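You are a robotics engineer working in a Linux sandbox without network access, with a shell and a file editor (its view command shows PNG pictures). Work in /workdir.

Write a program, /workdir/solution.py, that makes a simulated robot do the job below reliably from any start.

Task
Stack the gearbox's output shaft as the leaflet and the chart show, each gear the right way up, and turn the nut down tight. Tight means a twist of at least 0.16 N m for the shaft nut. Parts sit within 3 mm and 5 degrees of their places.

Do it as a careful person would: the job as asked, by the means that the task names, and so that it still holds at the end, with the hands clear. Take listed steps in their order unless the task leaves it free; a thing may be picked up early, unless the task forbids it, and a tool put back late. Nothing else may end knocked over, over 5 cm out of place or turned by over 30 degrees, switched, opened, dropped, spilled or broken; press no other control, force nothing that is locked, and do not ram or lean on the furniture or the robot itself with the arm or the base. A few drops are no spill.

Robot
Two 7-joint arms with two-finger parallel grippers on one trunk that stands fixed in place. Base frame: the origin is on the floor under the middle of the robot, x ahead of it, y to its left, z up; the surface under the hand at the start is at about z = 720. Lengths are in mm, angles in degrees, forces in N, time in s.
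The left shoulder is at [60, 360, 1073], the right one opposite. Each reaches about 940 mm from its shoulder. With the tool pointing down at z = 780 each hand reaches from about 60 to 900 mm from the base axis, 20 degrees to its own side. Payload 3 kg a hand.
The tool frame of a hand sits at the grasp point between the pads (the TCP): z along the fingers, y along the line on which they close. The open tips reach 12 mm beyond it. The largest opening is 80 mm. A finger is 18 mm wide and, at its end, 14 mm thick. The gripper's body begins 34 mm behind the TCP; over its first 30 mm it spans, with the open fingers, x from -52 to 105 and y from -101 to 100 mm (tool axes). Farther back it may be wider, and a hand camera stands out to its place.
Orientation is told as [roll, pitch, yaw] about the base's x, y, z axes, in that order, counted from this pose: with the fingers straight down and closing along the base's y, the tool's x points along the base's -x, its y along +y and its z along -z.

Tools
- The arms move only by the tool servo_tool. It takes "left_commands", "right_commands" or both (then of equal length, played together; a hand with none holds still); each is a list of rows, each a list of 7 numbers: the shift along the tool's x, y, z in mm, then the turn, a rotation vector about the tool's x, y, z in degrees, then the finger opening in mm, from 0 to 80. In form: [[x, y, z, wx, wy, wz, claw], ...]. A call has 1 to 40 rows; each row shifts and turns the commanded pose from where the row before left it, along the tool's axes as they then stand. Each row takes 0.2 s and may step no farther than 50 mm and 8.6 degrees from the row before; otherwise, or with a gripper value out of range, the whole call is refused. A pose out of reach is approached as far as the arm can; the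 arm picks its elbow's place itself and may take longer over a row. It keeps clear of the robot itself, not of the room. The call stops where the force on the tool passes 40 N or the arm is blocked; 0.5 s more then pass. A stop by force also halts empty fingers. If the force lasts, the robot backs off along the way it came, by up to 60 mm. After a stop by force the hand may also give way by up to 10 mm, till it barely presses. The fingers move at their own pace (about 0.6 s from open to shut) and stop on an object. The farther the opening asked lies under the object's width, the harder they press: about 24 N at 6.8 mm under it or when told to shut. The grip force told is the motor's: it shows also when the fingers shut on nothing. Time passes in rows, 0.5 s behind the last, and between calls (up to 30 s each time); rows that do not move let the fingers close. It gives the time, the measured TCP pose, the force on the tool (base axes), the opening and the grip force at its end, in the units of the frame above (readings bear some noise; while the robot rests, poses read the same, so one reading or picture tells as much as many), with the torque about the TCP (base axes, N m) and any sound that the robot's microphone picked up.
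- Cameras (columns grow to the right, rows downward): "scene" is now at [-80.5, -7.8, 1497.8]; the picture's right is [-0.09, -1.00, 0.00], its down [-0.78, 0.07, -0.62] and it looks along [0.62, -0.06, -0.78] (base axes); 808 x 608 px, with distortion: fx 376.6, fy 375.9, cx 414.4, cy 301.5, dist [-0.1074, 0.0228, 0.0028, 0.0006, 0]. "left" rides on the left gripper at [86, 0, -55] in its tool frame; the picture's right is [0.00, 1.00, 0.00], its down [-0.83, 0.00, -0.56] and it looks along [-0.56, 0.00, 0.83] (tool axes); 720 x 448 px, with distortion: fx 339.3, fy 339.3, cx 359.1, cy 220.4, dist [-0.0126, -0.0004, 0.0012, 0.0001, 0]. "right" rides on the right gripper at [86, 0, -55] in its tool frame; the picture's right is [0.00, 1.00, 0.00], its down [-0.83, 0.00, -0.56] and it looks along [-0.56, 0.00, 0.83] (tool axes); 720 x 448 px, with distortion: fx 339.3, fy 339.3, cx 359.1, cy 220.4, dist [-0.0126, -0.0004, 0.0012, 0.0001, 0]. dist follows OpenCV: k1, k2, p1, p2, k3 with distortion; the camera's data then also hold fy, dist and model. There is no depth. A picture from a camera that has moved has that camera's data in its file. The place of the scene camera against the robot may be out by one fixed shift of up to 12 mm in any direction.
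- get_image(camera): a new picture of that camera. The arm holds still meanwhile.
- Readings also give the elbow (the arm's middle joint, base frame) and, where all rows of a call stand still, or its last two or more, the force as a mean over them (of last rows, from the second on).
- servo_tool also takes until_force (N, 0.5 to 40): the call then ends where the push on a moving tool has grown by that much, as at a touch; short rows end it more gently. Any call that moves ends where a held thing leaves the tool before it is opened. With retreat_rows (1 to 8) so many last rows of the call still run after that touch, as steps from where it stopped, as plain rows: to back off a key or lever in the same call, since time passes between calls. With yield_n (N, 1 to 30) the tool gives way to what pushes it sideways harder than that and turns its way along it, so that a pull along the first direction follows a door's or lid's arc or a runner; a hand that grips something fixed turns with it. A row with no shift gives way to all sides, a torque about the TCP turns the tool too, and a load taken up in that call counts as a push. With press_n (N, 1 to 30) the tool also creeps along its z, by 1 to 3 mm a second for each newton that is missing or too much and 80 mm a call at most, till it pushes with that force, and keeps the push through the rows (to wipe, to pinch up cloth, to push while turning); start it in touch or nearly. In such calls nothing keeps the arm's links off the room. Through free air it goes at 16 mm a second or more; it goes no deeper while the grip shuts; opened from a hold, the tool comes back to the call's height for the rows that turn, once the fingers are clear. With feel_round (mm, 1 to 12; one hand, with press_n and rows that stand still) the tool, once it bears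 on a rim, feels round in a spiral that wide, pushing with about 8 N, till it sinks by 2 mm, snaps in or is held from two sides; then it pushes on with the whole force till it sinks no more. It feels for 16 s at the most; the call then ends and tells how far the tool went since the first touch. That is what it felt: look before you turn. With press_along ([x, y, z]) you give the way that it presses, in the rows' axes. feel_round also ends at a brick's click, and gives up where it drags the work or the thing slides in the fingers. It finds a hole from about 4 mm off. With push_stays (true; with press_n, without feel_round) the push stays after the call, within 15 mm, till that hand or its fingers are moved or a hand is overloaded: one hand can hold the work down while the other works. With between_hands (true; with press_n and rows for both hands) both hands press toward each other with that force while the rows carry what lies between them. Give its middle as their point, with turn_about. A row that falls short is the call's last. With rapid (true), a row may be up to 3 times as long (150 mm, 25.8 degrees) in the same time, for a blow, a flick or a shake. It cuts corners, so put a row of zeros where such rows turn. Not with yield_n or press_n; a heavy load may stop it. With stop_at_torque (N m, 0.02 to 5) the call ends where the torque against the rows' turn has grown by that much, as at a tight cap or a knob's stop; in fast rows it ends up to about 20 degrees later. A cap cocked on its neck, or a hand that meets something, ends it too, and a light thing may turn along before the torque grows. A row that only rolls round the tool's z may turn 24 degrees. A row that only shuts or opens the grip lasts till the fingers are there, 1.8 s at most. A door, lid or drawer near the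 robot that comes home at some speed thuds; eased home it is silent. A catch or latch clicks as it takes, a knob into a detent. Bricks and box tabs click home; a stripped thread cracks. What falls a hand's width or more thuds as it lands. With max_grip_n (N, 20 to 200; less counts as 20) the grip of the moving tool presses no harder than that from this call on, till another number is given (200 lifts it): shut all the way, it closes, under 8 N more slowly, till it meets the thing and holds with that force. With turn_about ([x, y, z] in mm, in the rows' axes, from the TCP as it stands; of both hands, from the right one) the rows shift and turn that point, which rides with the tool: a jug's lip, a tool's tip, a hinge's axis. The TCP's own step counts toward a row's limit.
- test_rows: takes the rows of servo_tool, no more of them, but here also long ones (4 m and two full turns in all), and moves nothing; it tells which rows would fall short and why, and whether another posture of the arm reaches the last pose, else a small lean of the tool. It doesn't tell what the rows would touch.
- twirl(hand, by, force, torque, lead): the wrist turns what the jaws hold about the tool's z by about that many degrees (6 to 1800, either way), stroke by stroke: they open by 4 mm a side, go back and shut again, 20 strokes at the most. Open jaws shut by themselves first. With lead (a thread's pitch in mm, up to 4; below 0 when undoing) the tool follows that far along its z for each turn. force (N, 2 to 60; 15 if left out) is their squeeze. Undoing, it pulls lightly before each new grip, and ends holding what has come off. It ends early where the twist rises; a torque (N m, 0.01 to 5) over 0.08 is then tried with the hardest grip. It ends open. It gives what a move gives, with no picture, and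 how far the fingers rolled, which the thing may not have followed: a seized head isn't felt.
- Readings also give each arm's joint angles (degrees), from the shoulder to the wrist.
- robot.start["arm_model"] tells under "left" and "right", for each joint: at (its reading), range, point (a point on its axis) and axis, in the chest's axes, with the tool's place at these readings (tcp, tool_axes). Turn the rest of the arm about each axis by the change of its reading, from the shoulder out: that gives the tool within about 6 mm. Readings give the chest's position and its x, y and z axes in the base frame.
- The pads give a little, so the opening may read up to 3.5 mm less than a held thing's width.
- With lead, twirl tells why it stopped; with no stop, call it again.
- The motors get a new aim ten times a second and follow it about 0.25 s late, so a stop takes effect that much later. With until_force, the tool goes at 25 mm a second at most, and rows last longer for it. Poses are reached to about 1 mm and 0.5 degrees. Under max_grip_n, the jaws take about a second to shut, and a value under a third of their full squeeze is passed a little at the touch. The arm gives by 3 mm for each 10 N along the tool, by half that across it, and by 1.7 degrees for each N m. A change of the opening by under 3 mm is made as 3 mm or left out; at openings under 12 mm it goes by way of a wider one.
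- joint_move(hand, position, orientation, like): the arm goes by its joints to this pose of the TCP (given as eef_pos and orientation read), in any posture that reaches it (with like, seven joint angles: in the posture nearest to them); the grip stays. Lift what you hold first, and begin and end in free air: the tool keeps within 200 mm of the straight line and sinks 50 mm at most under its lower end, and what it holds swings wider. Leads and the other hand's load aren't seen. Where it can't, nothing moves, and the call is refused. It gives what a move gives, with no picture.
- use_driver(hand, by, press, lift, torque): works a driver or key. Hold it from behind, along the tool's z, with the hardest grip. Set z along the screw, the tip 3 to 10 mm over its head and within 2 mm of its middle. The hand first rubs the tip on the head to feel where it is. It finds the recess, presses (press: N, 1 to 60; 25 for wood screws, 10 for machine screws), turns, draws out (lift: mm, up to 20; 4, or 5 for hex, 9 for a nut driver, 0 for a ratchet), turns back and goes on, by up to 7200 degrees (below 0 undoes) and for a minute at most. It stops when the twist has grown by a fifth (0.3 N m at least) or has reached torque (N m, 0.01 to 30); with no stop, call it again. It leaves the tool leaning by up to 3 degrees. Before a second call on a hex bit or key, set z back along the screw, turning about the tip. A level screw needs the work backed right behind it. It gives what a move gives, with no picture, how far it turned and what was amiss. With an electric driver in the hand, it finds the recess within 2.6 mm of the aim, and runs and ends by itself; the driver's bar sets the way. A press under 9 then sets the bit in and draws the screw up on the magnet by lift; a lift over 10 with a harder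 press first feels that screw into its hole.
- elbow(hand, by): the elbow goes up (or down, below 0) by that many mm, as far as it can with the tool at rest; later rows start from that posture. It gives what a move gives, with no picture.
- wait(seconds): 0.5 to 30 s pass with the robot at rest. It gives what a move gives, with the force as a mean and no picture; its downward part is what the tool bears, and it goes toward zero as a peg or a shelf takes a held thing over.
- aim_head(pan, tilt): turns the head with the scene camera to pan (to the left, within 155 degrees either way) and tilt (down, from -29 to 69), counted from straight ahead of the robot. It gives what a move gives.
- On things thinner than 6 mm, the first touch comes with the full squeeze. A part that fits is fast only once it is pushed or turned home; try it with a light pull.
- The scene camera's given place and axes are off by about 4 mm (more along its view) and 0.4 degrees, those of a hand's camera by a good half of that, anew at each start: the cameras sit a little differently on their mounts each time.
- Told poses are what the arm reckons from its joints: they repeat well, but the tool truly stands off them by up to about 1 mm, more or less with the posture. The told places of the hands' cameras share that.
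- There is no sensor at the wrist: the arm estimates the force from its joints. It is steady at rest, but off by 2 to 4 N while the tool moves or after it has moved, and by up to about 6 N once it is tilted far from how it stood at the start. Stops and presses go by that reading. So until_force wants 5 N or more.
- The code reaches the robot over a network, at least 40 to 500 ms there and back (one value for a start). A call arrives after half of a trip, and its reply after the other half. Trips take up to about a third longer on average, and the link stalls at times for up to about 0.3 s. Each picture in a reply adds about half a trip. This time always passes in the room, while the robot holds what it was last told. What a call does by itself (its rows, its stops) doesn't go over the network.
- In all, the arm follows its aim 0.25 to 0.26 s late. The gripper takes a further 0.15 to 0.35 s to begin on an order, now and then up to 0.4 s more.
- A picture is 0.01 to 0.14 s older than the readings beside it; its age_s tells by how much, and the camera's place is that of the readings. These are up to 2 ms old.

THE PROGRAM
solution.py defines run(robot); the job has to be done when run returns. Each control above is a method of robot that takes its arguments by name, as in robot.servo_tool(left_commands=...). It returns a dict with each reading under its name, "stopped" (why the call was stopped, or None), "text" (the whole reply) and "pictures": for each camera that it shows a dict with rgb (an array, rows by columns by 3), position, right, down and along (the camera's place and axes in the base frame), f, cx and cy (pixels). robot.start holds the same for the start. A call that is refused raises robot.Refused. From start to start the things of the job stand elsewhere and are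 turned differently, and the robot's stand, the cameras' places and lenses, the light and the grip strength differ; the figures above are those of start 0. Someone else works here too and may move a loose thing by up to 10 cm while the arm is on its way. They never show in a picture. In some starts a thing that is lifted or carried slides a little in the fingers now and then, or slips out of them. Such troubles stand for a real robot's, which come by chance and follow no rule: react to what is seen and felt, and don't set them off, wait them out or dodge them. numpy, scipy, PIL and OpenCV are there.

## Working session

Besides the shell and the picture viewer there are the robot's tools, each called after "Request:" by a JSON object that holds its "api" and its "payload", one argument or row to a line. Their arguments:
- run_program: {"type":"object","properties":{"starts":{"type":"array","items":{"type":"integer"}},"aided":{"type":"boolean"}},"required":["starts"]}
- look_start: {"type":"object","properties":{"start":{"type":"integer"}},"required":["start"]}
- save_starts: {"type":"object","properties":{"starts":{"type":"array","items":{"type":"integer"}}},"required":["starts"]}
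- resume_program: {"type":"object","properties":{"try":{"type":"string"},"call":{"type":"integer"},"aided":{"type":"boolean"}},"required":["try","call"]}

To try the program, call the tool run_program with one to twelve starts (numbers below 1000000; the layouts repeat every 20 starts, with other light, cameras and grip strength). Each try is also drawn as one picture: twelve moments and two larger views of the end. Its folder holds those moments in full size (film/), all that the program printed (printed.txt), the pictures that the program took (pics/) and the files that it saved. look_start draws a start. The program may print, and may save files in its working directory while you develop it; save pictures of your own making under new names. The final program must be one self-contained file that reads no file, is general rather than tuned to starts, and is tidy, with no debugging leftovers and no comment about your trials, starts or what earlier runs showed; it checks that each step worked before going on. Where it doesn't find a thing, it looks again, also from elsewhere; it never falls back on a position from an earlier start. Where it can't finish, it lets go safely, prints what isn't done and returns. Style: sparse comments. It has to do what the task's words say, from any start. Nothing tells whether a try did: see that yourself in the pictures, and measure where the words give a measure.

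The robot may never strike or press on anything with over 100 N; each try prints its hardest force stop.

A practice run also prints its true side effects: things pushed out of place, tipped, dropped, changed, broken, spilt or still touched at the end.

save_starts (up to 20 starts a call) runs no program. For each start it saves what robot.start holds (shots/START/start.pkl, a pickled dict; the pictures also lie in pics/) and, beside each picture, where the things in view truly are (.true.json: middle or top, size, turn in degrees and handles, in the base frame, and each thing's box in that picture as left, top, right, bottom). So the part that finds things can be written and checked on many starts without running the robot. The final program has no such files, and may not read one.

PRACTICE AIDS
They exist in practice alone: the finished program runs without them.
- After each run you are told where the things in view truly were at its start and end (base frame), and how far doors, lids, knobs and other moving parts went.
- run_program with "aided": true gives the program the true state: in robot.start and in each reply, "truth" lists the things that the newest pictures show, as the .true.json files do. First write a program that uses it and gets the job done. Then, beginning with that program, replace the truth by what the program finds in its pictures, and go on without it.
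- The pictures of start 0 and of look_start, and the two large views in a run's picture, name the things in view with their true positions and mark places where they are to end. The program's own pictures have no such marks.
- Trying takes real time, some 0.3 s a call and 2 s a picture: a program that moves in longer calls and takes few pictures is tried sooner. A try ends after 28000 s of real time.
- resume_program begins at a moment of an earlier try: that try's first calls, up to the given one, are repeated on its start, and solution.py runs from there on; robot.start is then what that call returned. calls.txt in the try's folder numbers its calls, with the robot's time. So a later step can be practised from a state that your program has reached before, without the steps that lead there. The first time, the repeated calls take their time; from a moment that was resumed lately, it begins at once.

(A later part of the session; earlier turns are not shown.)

View /workdir/v/a.png

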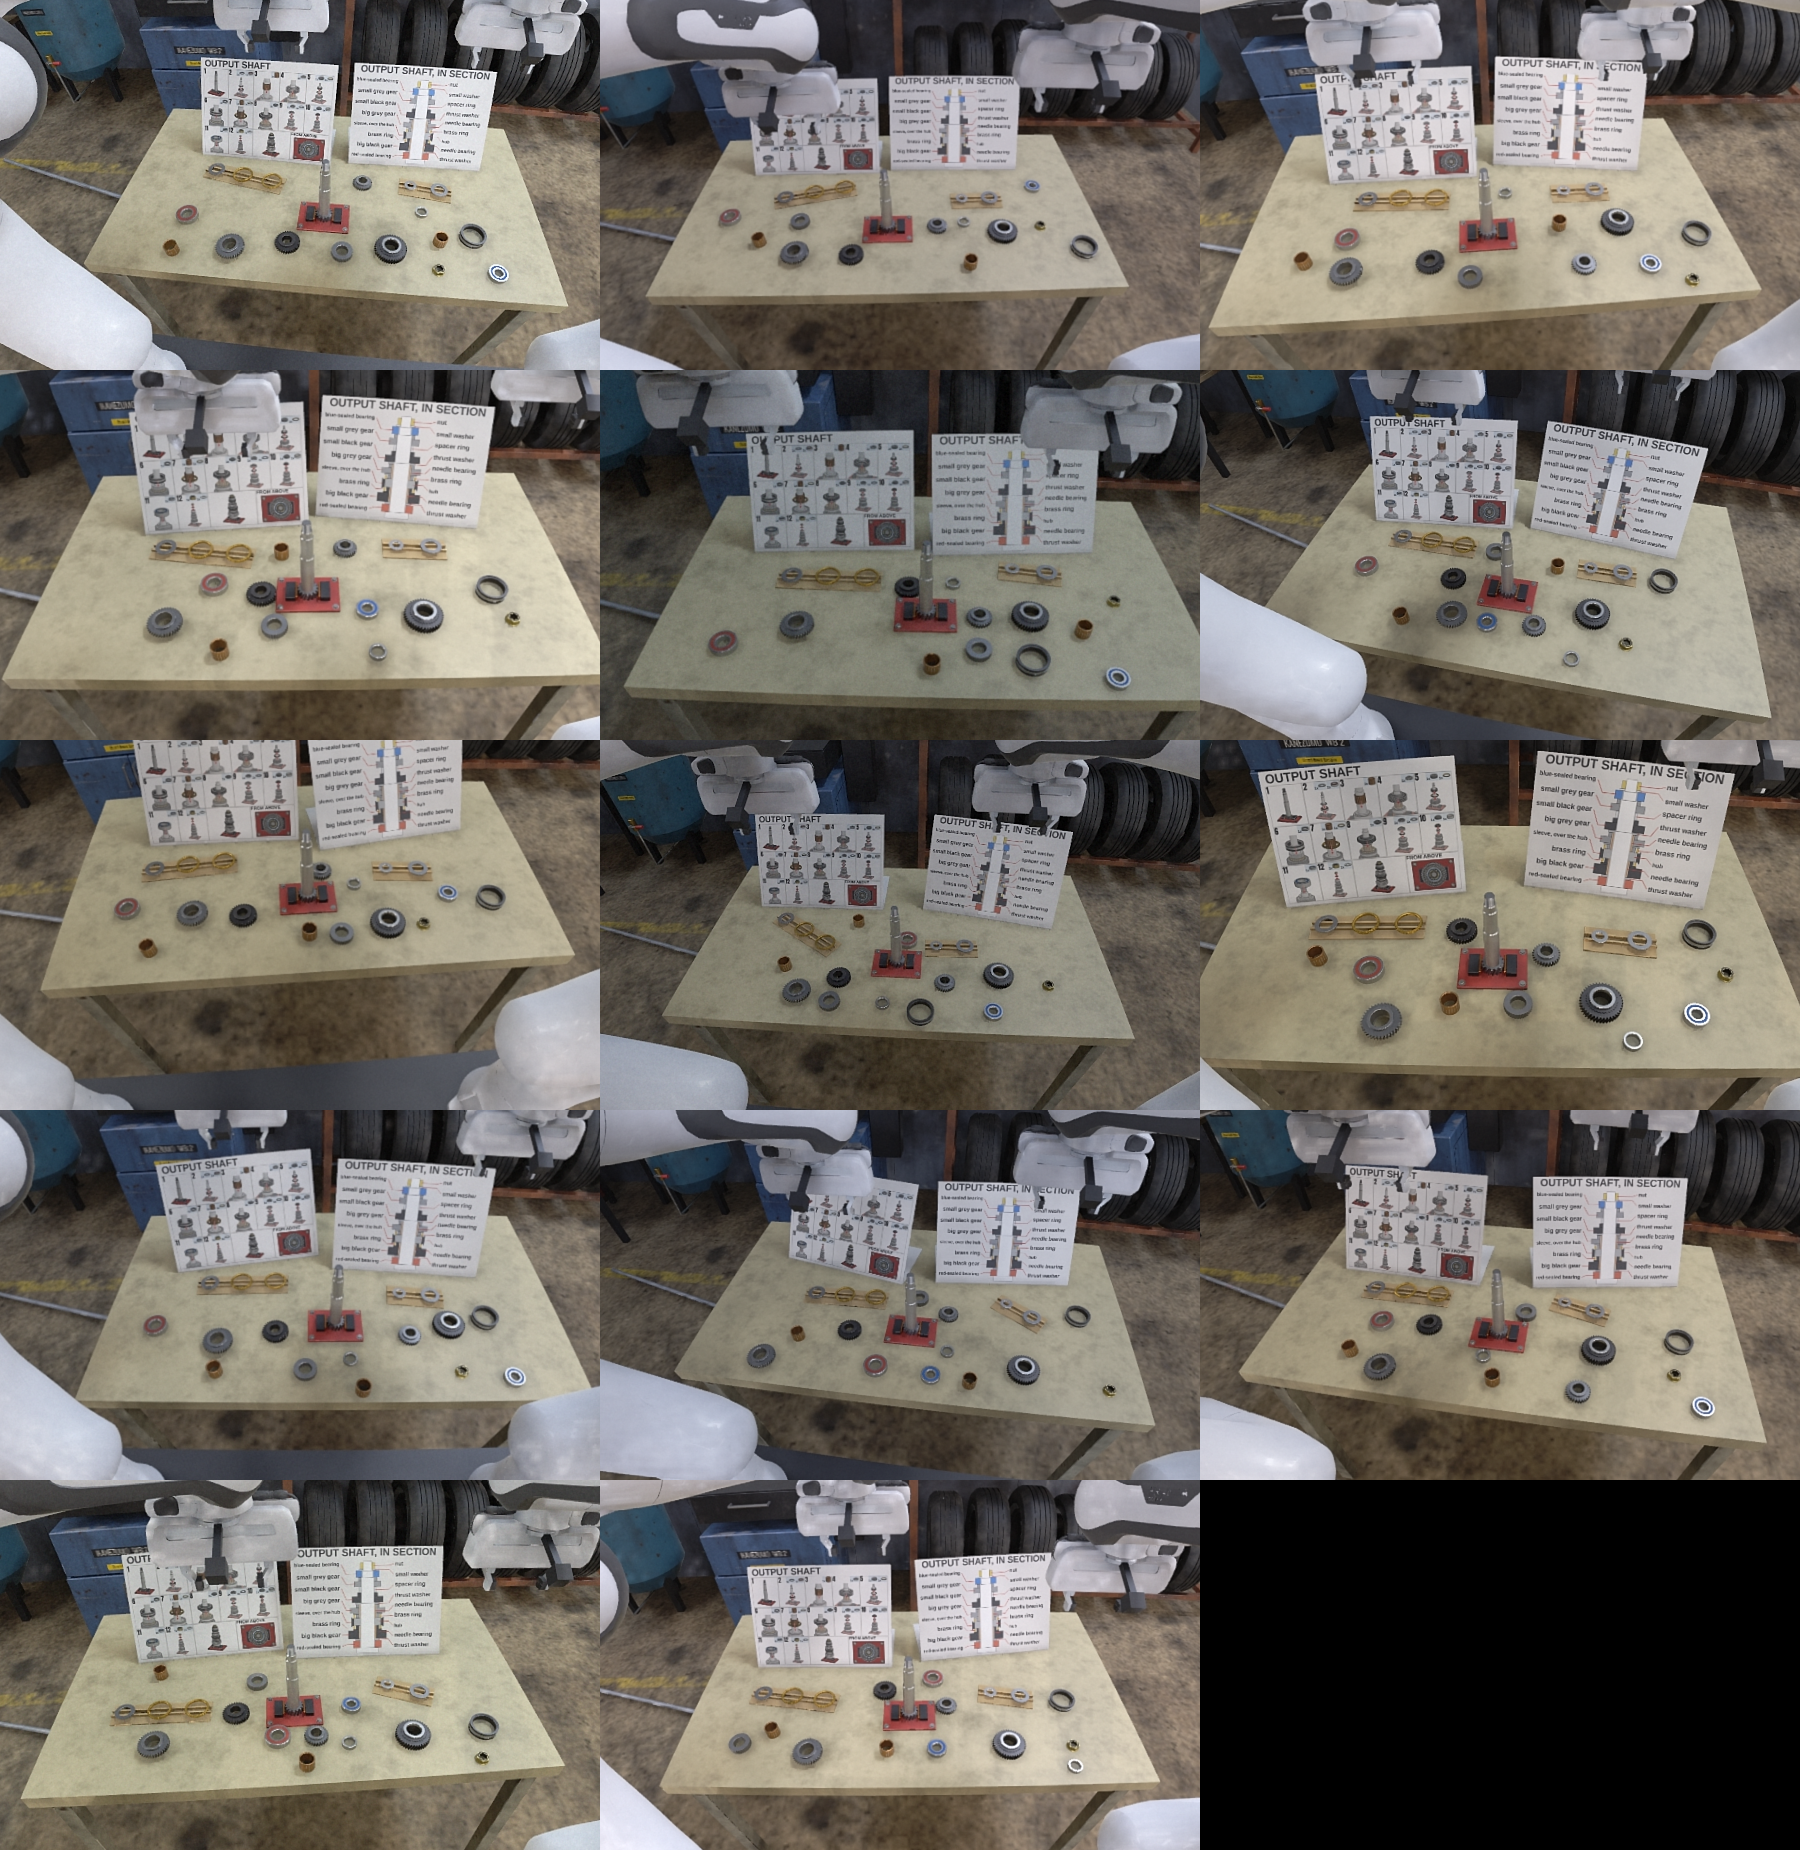

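```bash
cd /workdir; mkdir -p dev; cat > dev/lib0.py <<'EOF'
import numpy as np, cv2, pickle, time
from scipy.spatial.transform import Rotation as Rot
DOWN = np.diag([-1.0, 1.0, -1.0])
def rpy(r, p, y):
    return Rot.from_euler('xyz', [r, p, y], degrees=True).as_matrix() @ DOWN
def to_rpy(R):
    return Rot.from_matrix(R @ DOWN).as_euler('xyz', degrees=True)
class Rig:
    def __init__(s, robot):
        s.r = robot; s.last = robot.start
        s.claw = {h: min(80., robot.start[h + '_opening']) if robot.start[h+'_grasp_force']<3 else 0. for h in ('left', 'right')}
        s.n = 0
    def pose(s, h):
        return np.array(s.last[h + '_eef_pos'], float), rpy(*s.last[h + '_orientation'])
    def rows(s, h, way, step=40., turn=8.):
        p, R = s.pose(h); rows = []
        for q, Q in way:
            q = np.array(q, float); Q = R if Q is None else Q
            w = Rot.from_matrix(R.T @ Q).as_rotvec()
            n = int(max(1, np.ceil(np.linalg.norm(q - p) / step), np.ceil(np.degrees(np.linalg.norm(w)) / turn)))
            d = (q - p) / n; dR = Rot.from_rotvec(w / n).as_matrix()
            for i in range(n):
                rows.append([*map(float, R.T @ d), *map(float, np.degrees(w / n)), float(s.claw[h])]); R = R @ dR
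            p = q
        return rows
    def play(s, h, rows, **k):
        for i in range(0, len(rows), 40):
            s.last = s.r.servo_tool(**{h + '_commands': rows[i:i + 40]}, **k)
            if s.last['stopped']:
                print('STOP', s.last['stopped']); break
        return s.last
    def go(s, h, p, R=None, step=40., turn=8., **k):
        return s.play(h, s.rows(h, [(p, R)], step, turn), **k)
    def rel(s, h, d, **k):
        return s.go(h, s.pose(h)[0] + d, **k)
    def grip(s, h, w, **k):
        s.claw[h] = w
        return s.play(h, [[0, 0, 0, 0, 0, 0, w]], **k)
    def pic(s, cam, name=None):
        o = s.r.get_image(camera=cam)
        p = o['pictures'][cam]
        s.n += 1
        if name: pickle.dump((p, {k: v for k, v in s.last.items() if k != 'pictures'}, o.get('truth')), open(name + '.pkl', 'wb'))
        return p
    def show(s, h, tag=''):
        l = s.last
        print(tag, 't', l['time'], h, l[h + '_eef_pos'], l[h + '_orientation'], 'F', l[h + '_force'], 'M', l[h + '_moment'], 'open', l[h + '_opening'], l[h + '_grasp_force'], 'q', l[h + '_joint angles'])
EOF
cat > dev/e1.py <<'EOF'
def run(robot):
    g = Rig(robot)
    o = g.go('right', [690, -220, 880], rpy(0, -35, 0)); print(o['text'], list(o.keys()), list(o['pictures'].keys()))
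    o = robot.get_image(camera='right'); print(o['text'], list(o.keys()))
    g.go('right', [745, -225, 870]); g.pic('right')
    g.go('right', [725, -225, 790]); g.pic('right')
    g.go('right', [600, -300, 950], rpy(0,0,0))
    g.go('left', [650, 290, 1000], rpy(0, -35, 0))
    g.go('left', [680, 290, 880], rpy(0, -35, 0)); g.pic('left')
    for y in (400, 290, 180):
        g.go('left', [740, y, 870]); g.pic('left')
    for y in (180, 290, 400):
        g.go('left', [715, y, 795]); g.pic('left')
    g.go('left', [500, 319, 900], rpy(0, -30, 0))
    g.go('left', [450, 319, 760], rpy(0, -30, 0)); g.pic('left')
    g.go('left', [440, 150, 770], rpy(0, -30, 0)); g.pic('left')
    g.go('left', [440, 250, 1000], rpy(0, 0, 0))
    g.go('right', [480, -305, 770], rpy(0, -30, 0)); g.pic('right')
    g.go('right', [490, -439, 770], rpy(0, -30, 0)); g.pic('right')
    g.go('right', [400, -100, 900], rpy(0, -45, 0))
    g.go('right', [400, -10, 830], rpy(0, -55, 0)); g.pic('right'); g.show('right')
    g.go('right', [450, -10, 880], rpy(0, -55, 0)); g.pic('right'); g.show('right')
    g.pic('scene')
EOF
cat dev/lib0.py dev/e1.py > solution.py
cat > dev/cam.py <<'EOF'
import numpy as np, cv2, json, pickle
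def K(p): return np.array([[p['f'],0,p['cx']],[0,p.get('fy',p['f']),p['cy']],[0,0,1.]])
def A(p): return np.array([p['right'],p['down'],p['along']],float)
def ray(p,uv):
    n=cv2.undistortPoints(np.array(uv,float).reshape(-1,1,2),K(p),np.array(p['dist'],float)).reshape(-1,2)
    return np.c_[n,np.ones(len(n))]@A(p)
def onz(p,uv,z):
    r=ray(p,uv); o=np.array(p['position']); return o+r*((z-o[2])/r[:,2:3])
def proj(p,X):
    c=(np.array(X,float).reshape(-1,3)-p['position'])@A(p).T
    return cv2.projectPoints(c,np.zeros(3),np.zeros(3),K(p),np.array(p['dist'],float))[0].reshape(-1,2)
def load(fn):
    p=json.load(open(fn.replace('.png','.json'))); p['rgb']=cv2.imread(fn)[:,:,::-1].copy()
    for k in ('position','right','down','along','dist'): p[k]=np.array(p[k],float)
    return p
EOF
cd dev; python3 -c "
from cam import *
p=load('../start0/pics/000_right.png'); print(onz(p,[[312,221],[540,240]],720)); print(onz(p,[[603,97]],730))
p=load('../start0/pics/000_left.png'); print(onz(p,[[341,146],[628,147],[18,145],[288,169]],720))
"
```

```text
[[ 7.64466875e+02 -4.22782636e+02  7.20000000e+02]
 [ 8.07448906e+02  7.54134475e-01  7.20000000e+02]]
[[544.04027452   7.6750729  730.        ]]
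[[ 768.21999808   82.80563484  720.        ]
 [ 768.12803587  539.37844819  720.        ]
 [ 764.46638349 -433.61006992  720.        ]
 [ 808.12763512   -5.68184402  720.        ]]
```

Request:
{"api": "run_program", "payload": {
  "starts": [0],
  "aided": true
}}

```text
start 0: the program ran to its end; ended at 47 s after 38 calls; force stops 0; side effects: none; picture: runs/002_start0/film.png
truly, at the start (base frame, mm): large ball bearing middle [391.0, 72.0, 728.0], turned -147.0 degrees; thrust washer middle [691.0, -267.0, 735.0], turned -72.0 degrees; needle bearing middle [446.0, -93.0, 734.0], turned 102.0 degrees; first gear middle [536.0, -305.0, 734.0], turned -171.0 degrees; brass synchro ring middle [697.0, 224.0, 737.0], turned -80.0 degrees; synchro hub middle [605.0, 115.0, 728.0], turned 155.0 degrees; shift sleeve middle [542.0, -439.0, 730.0], turned 165.0 degrees; brass synchro ring middle [681.0, 317.0, 737.0], turned -80.0 degrees; needle bearing middle [572.0, -88.0, 734.0], turned -71.0 degrees; second gear middle [507.0, 319.0, 734.0], turned -106.0 degrees; thrust washer middle [666.0, 406.0, 735.0], turned -80.0 degrees; third gear middle [496.0, 150.0, 731.0], turned -14.0 degrees; spacer ring middle [702.0, -361.0, 726.0], turned 92.0 degrees; fourth gear middle [645.0, -78.0, 730.0], turned -106.0 degrees; small ball bearing middle [373.0, -357.0, 727.0], turned 100.0 degrees; nut washer middle [664.0, -186.0, 734.0], turned -72.0 degrees
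truly, at the end (base frame, mm): large ball bearing middle [391.0, 72.0, 728.0], turned -147.0 degrees; thrust washer middle [691.0, -267.0, 735.0], turned -72.0 degrees; first gear middle [536.0, -305.0, 734.0], turned -171.0 degrees; brass synchro ring middle [697.0, 224.0, 737.0], turned -80.0 degrees; synchro hub middle [605.0, 115.0, 728.0], turned 155.0 degrees; shift sleeve middle [542.0, -439.0, 730.0], turned 165.0 degrees; brass synchro ring middle [681.0, 317.0, 737.0], turned -80.0 degrees; needle bearing middle [572.0, -88.0, 734.0], turned -71.0 degrees; second gear middle [507.0, 319.0, 734.0], turned -106.0 degrees; thrust washer middle [666.0, 406.0, 735.0], turned -80.0 degrees; third gear middle [496.0, 150.0, 731.0], turned -14.0 degrees; spacer ring middle [702.0, -361.0, 726.0], turned 92.0 degrees; fourth gear middle [645.0, -78.0, 730.0], turned -106.0 degrees; small ball bearing middle [373.0, -357.0, 727.0], turned 100.0 degrees; nut washer middle [664.0, -186.0, 734.0], turned -72.0 degrees; ribbed board middle [678.0, -229.0, 726.0], turned -72.0 degrees
time: 2.8
left_eef_pos: [649.4, 111.2, 1174.2]
left_orientation: [0.0, 0.0, 0.0]
left_force: [-1.0, -0.9, 0.1]
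left_moment: [0.22, -0.02, -0.09]
left_opening: 80.1
left_grasp_force: 0.0
left_joint angles: [18.8, 14.7, 4.8, 84.1, -1.2, 81.3, 23.7]
left_elbow: [209.1, 302.1, 1358.1]
right_eef_pos: [689.9, -219.4, 879.7]
right_orientation: [-0.1, -34.7, 0.0]
right_force: [-2.0, -0.6, -0.7]
right_moment: [0.1, -0.52, -0.04]
right_opening: 80.1
right_grasp_force: 0.1
right_joint angles: [31.0, 29.5, -25.0, 123.1, -45.7, -6.6, 59.7]
right_elbow: [267.0, -276.0, 1311.0]
right joints allow a turn about the tool's z of: [160.0, -290.0]
chest position: [0.1, -0.1, 1073.0]
chest axes: [[1.0, 0.0002, -0.0002], [-0.0002, 1.0, 0.0], [0.0002, 0.0, 1.0]]
head pan, tilt: [-5.3, 51.5] ['stopped', 'text', 'time', 'left_eef_pos', 'left_orientation', 'left_force', 'left_moment', 'left_opening', 'left_grasp_force', 'left_joint angles', 'left_elbow', 'right_eef_pos', 'right_orientation', 'right_force', 'right_moment', 'right_opening', 'right_grasp_force', 'right_joint angles', 'right_elbow', "right joints allow a turn about the tool's z of", 'chest position', 'chest axes', 'head pan, tilt', 'truth', 'pictures'] []
taken ['stopped', 'text', 'taken', 'truth', 'pictures']
 t 45.0 right [400.4, -10.0, 829.0] [0.1, -54.8, -0.3] F [-1.0, -0.6, -0.7] M [0.37, -0.56, -0.02] open 80.1 0.0 q [-29.7, 84.6, 74.4, 149.8, -148.0, 106.5, 119.0]
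 t 46.5 right [450.5, -9.4, 881.8] [-0.3, -55.0, 0.6] F [-0.8, 0.0, -1.2] M [0.13, -0.76, -0.11] open 80.1 0.0 q [-34.8, 83.6, 81.8, 147.1, -144.4, 101.7, 110.8]
```

```bash
cd /workdir; ls runs/002_start0 runs/002_start0/*/; cat runs/002_start0/calls.txt | cut -c1-200 | head -20
```

```text
runs/002_start0:
calls.txt
film
film.png
pics
printed.txt
solution.py

runs/002_start0/film/:
00_0s.png
01_6s.png
02_12s.png
03_19s.png
04_24s.png
05_30s.png
06_30s.png
07_35s.png
08_40s.png
09_46s.png
10_47s.png
11_47s.png

runs/002_start0/pics/:
000_left.json
000_left.png
000_right.json
000_right.png
000_scene.json
000_scene.png
002_right.json
002_right.png
004_right.json
004_right.png
007_right.json
007_right.png
012_left.json
012_left.png
014_left.json
014_left.png
016_left.json
016_left.png
019_left.json
019_left.png
021_left.json
021_left.png
023_left.json
023_left.png
025_left.json
025_left.png
030_left.json
030_left.png
032_left.json
032_left.png
036_right.json
036_right.png
039_right.json
039_right.png
042_right.json
042_right.png
045_right.json
045_right.png
046_scene.json
046_scene.png
1 2.8 s servo_tool
2 3.0 s get_image
3 4.2 s servo_tool
4 4.4 s get_image
5 5.9 s servo_tool
6 6.1 s get_image
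7 8.3 s servo_tool
8 10.6 s servo_tool
9 12.2 s servo_tool
10 12.4 s get_image
11 14.8 s servo_tool
12 15.0 s get_image
13 16.5 s servo_tool
14 16.7 s get_image
15 18.9 s servo_tool
16 19.1 s get_image
17 20.6 s servo_tool
18 20.8 s get_image
19 22.2 s servo_tool
20 22.4 s get_image
```

View /workdir/runs/002_start0/film.png

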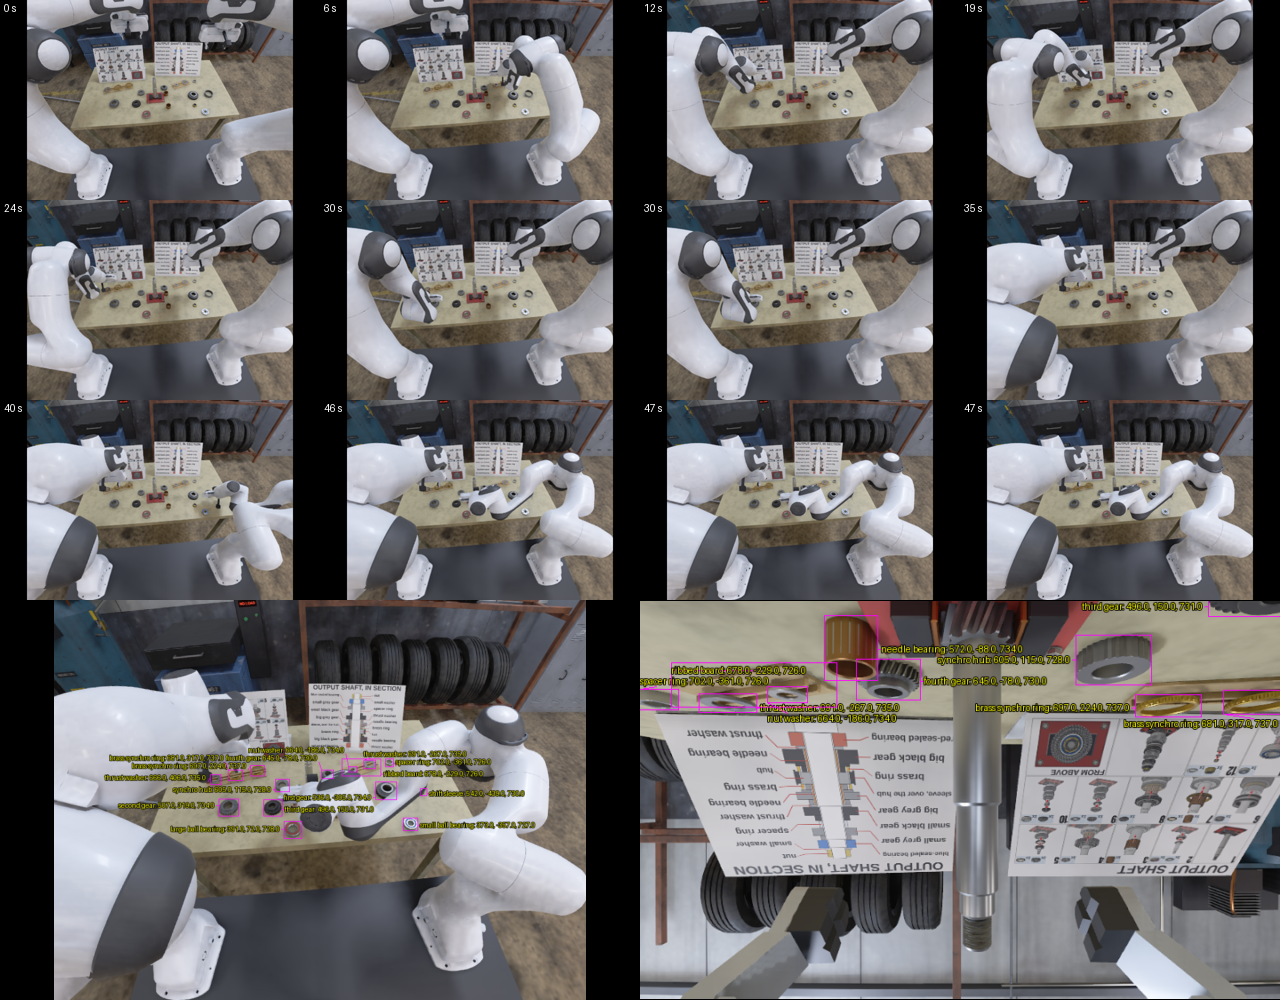

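```bash
cd /workdir; cat > dev/m.py <<'EOF'
#!/usr/bin/env python3
import sys, cv2, numpy as np, os
# usage: m.py out cols scale files...
out, cols, sc = sys.argv[1], int(sys.argv[2]), float(sys.argv[3])
ims=[]
for f in sys.argv[4:]:
    crop=None
    if '@' in f: f,c=f.split('@'); crop=list(map(int,c.split(',')))
    im=cv2.imread(f)
    if 'scene' not in f and 'film' not in f and not os.environ.get('NOROT'): im=im[::-1,::-1]
    if crop: im=im[crop[1]:crop[3],crop[0]:crop[2]]
    im=cv2.resize(im,None,fx=sc,fy=sc,interpolation=cv2.INTER_CUBIC if sc>1 else cv2.INTER_AREA)
    cv2.putText(im,os.path.basename(f),(3,14),0,0.5,(0,255,255),1); ims.append(im)
H=max(i.shape[0] for i in ims); W=max(i.shape[1] for i in ims)
rows=-(-len(ims)//cols); o=np.zeros((rows*H,cols*W,3),np.uint8)
for k,i in enumerate(ims): o[k//cols*H:k//cols*H+i.shape[0],k%cols*W:k%cols*W+i.shape[1]]=i
cv2.imwrite(out,o)
EOF
chmod +x dev/m.py; P=runs/002_start0/pics; dev/m.py v/a.png 1 2.2 $P/004_right.png $P/007_right.png;  dev/m.py v/b.png 2 1.35 $P/014_left.png $P/019_left.png $P/016_left.png $P/023_left.png $P/025_left.png $P/021_left.png; dev/m.py v/c.png 2 1.35 $P/030_left.png $P/032_left.png $P/036_right.png $P/039_right.png $P/042_right.png $P/045_right.png
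```

```text
(no output)
```

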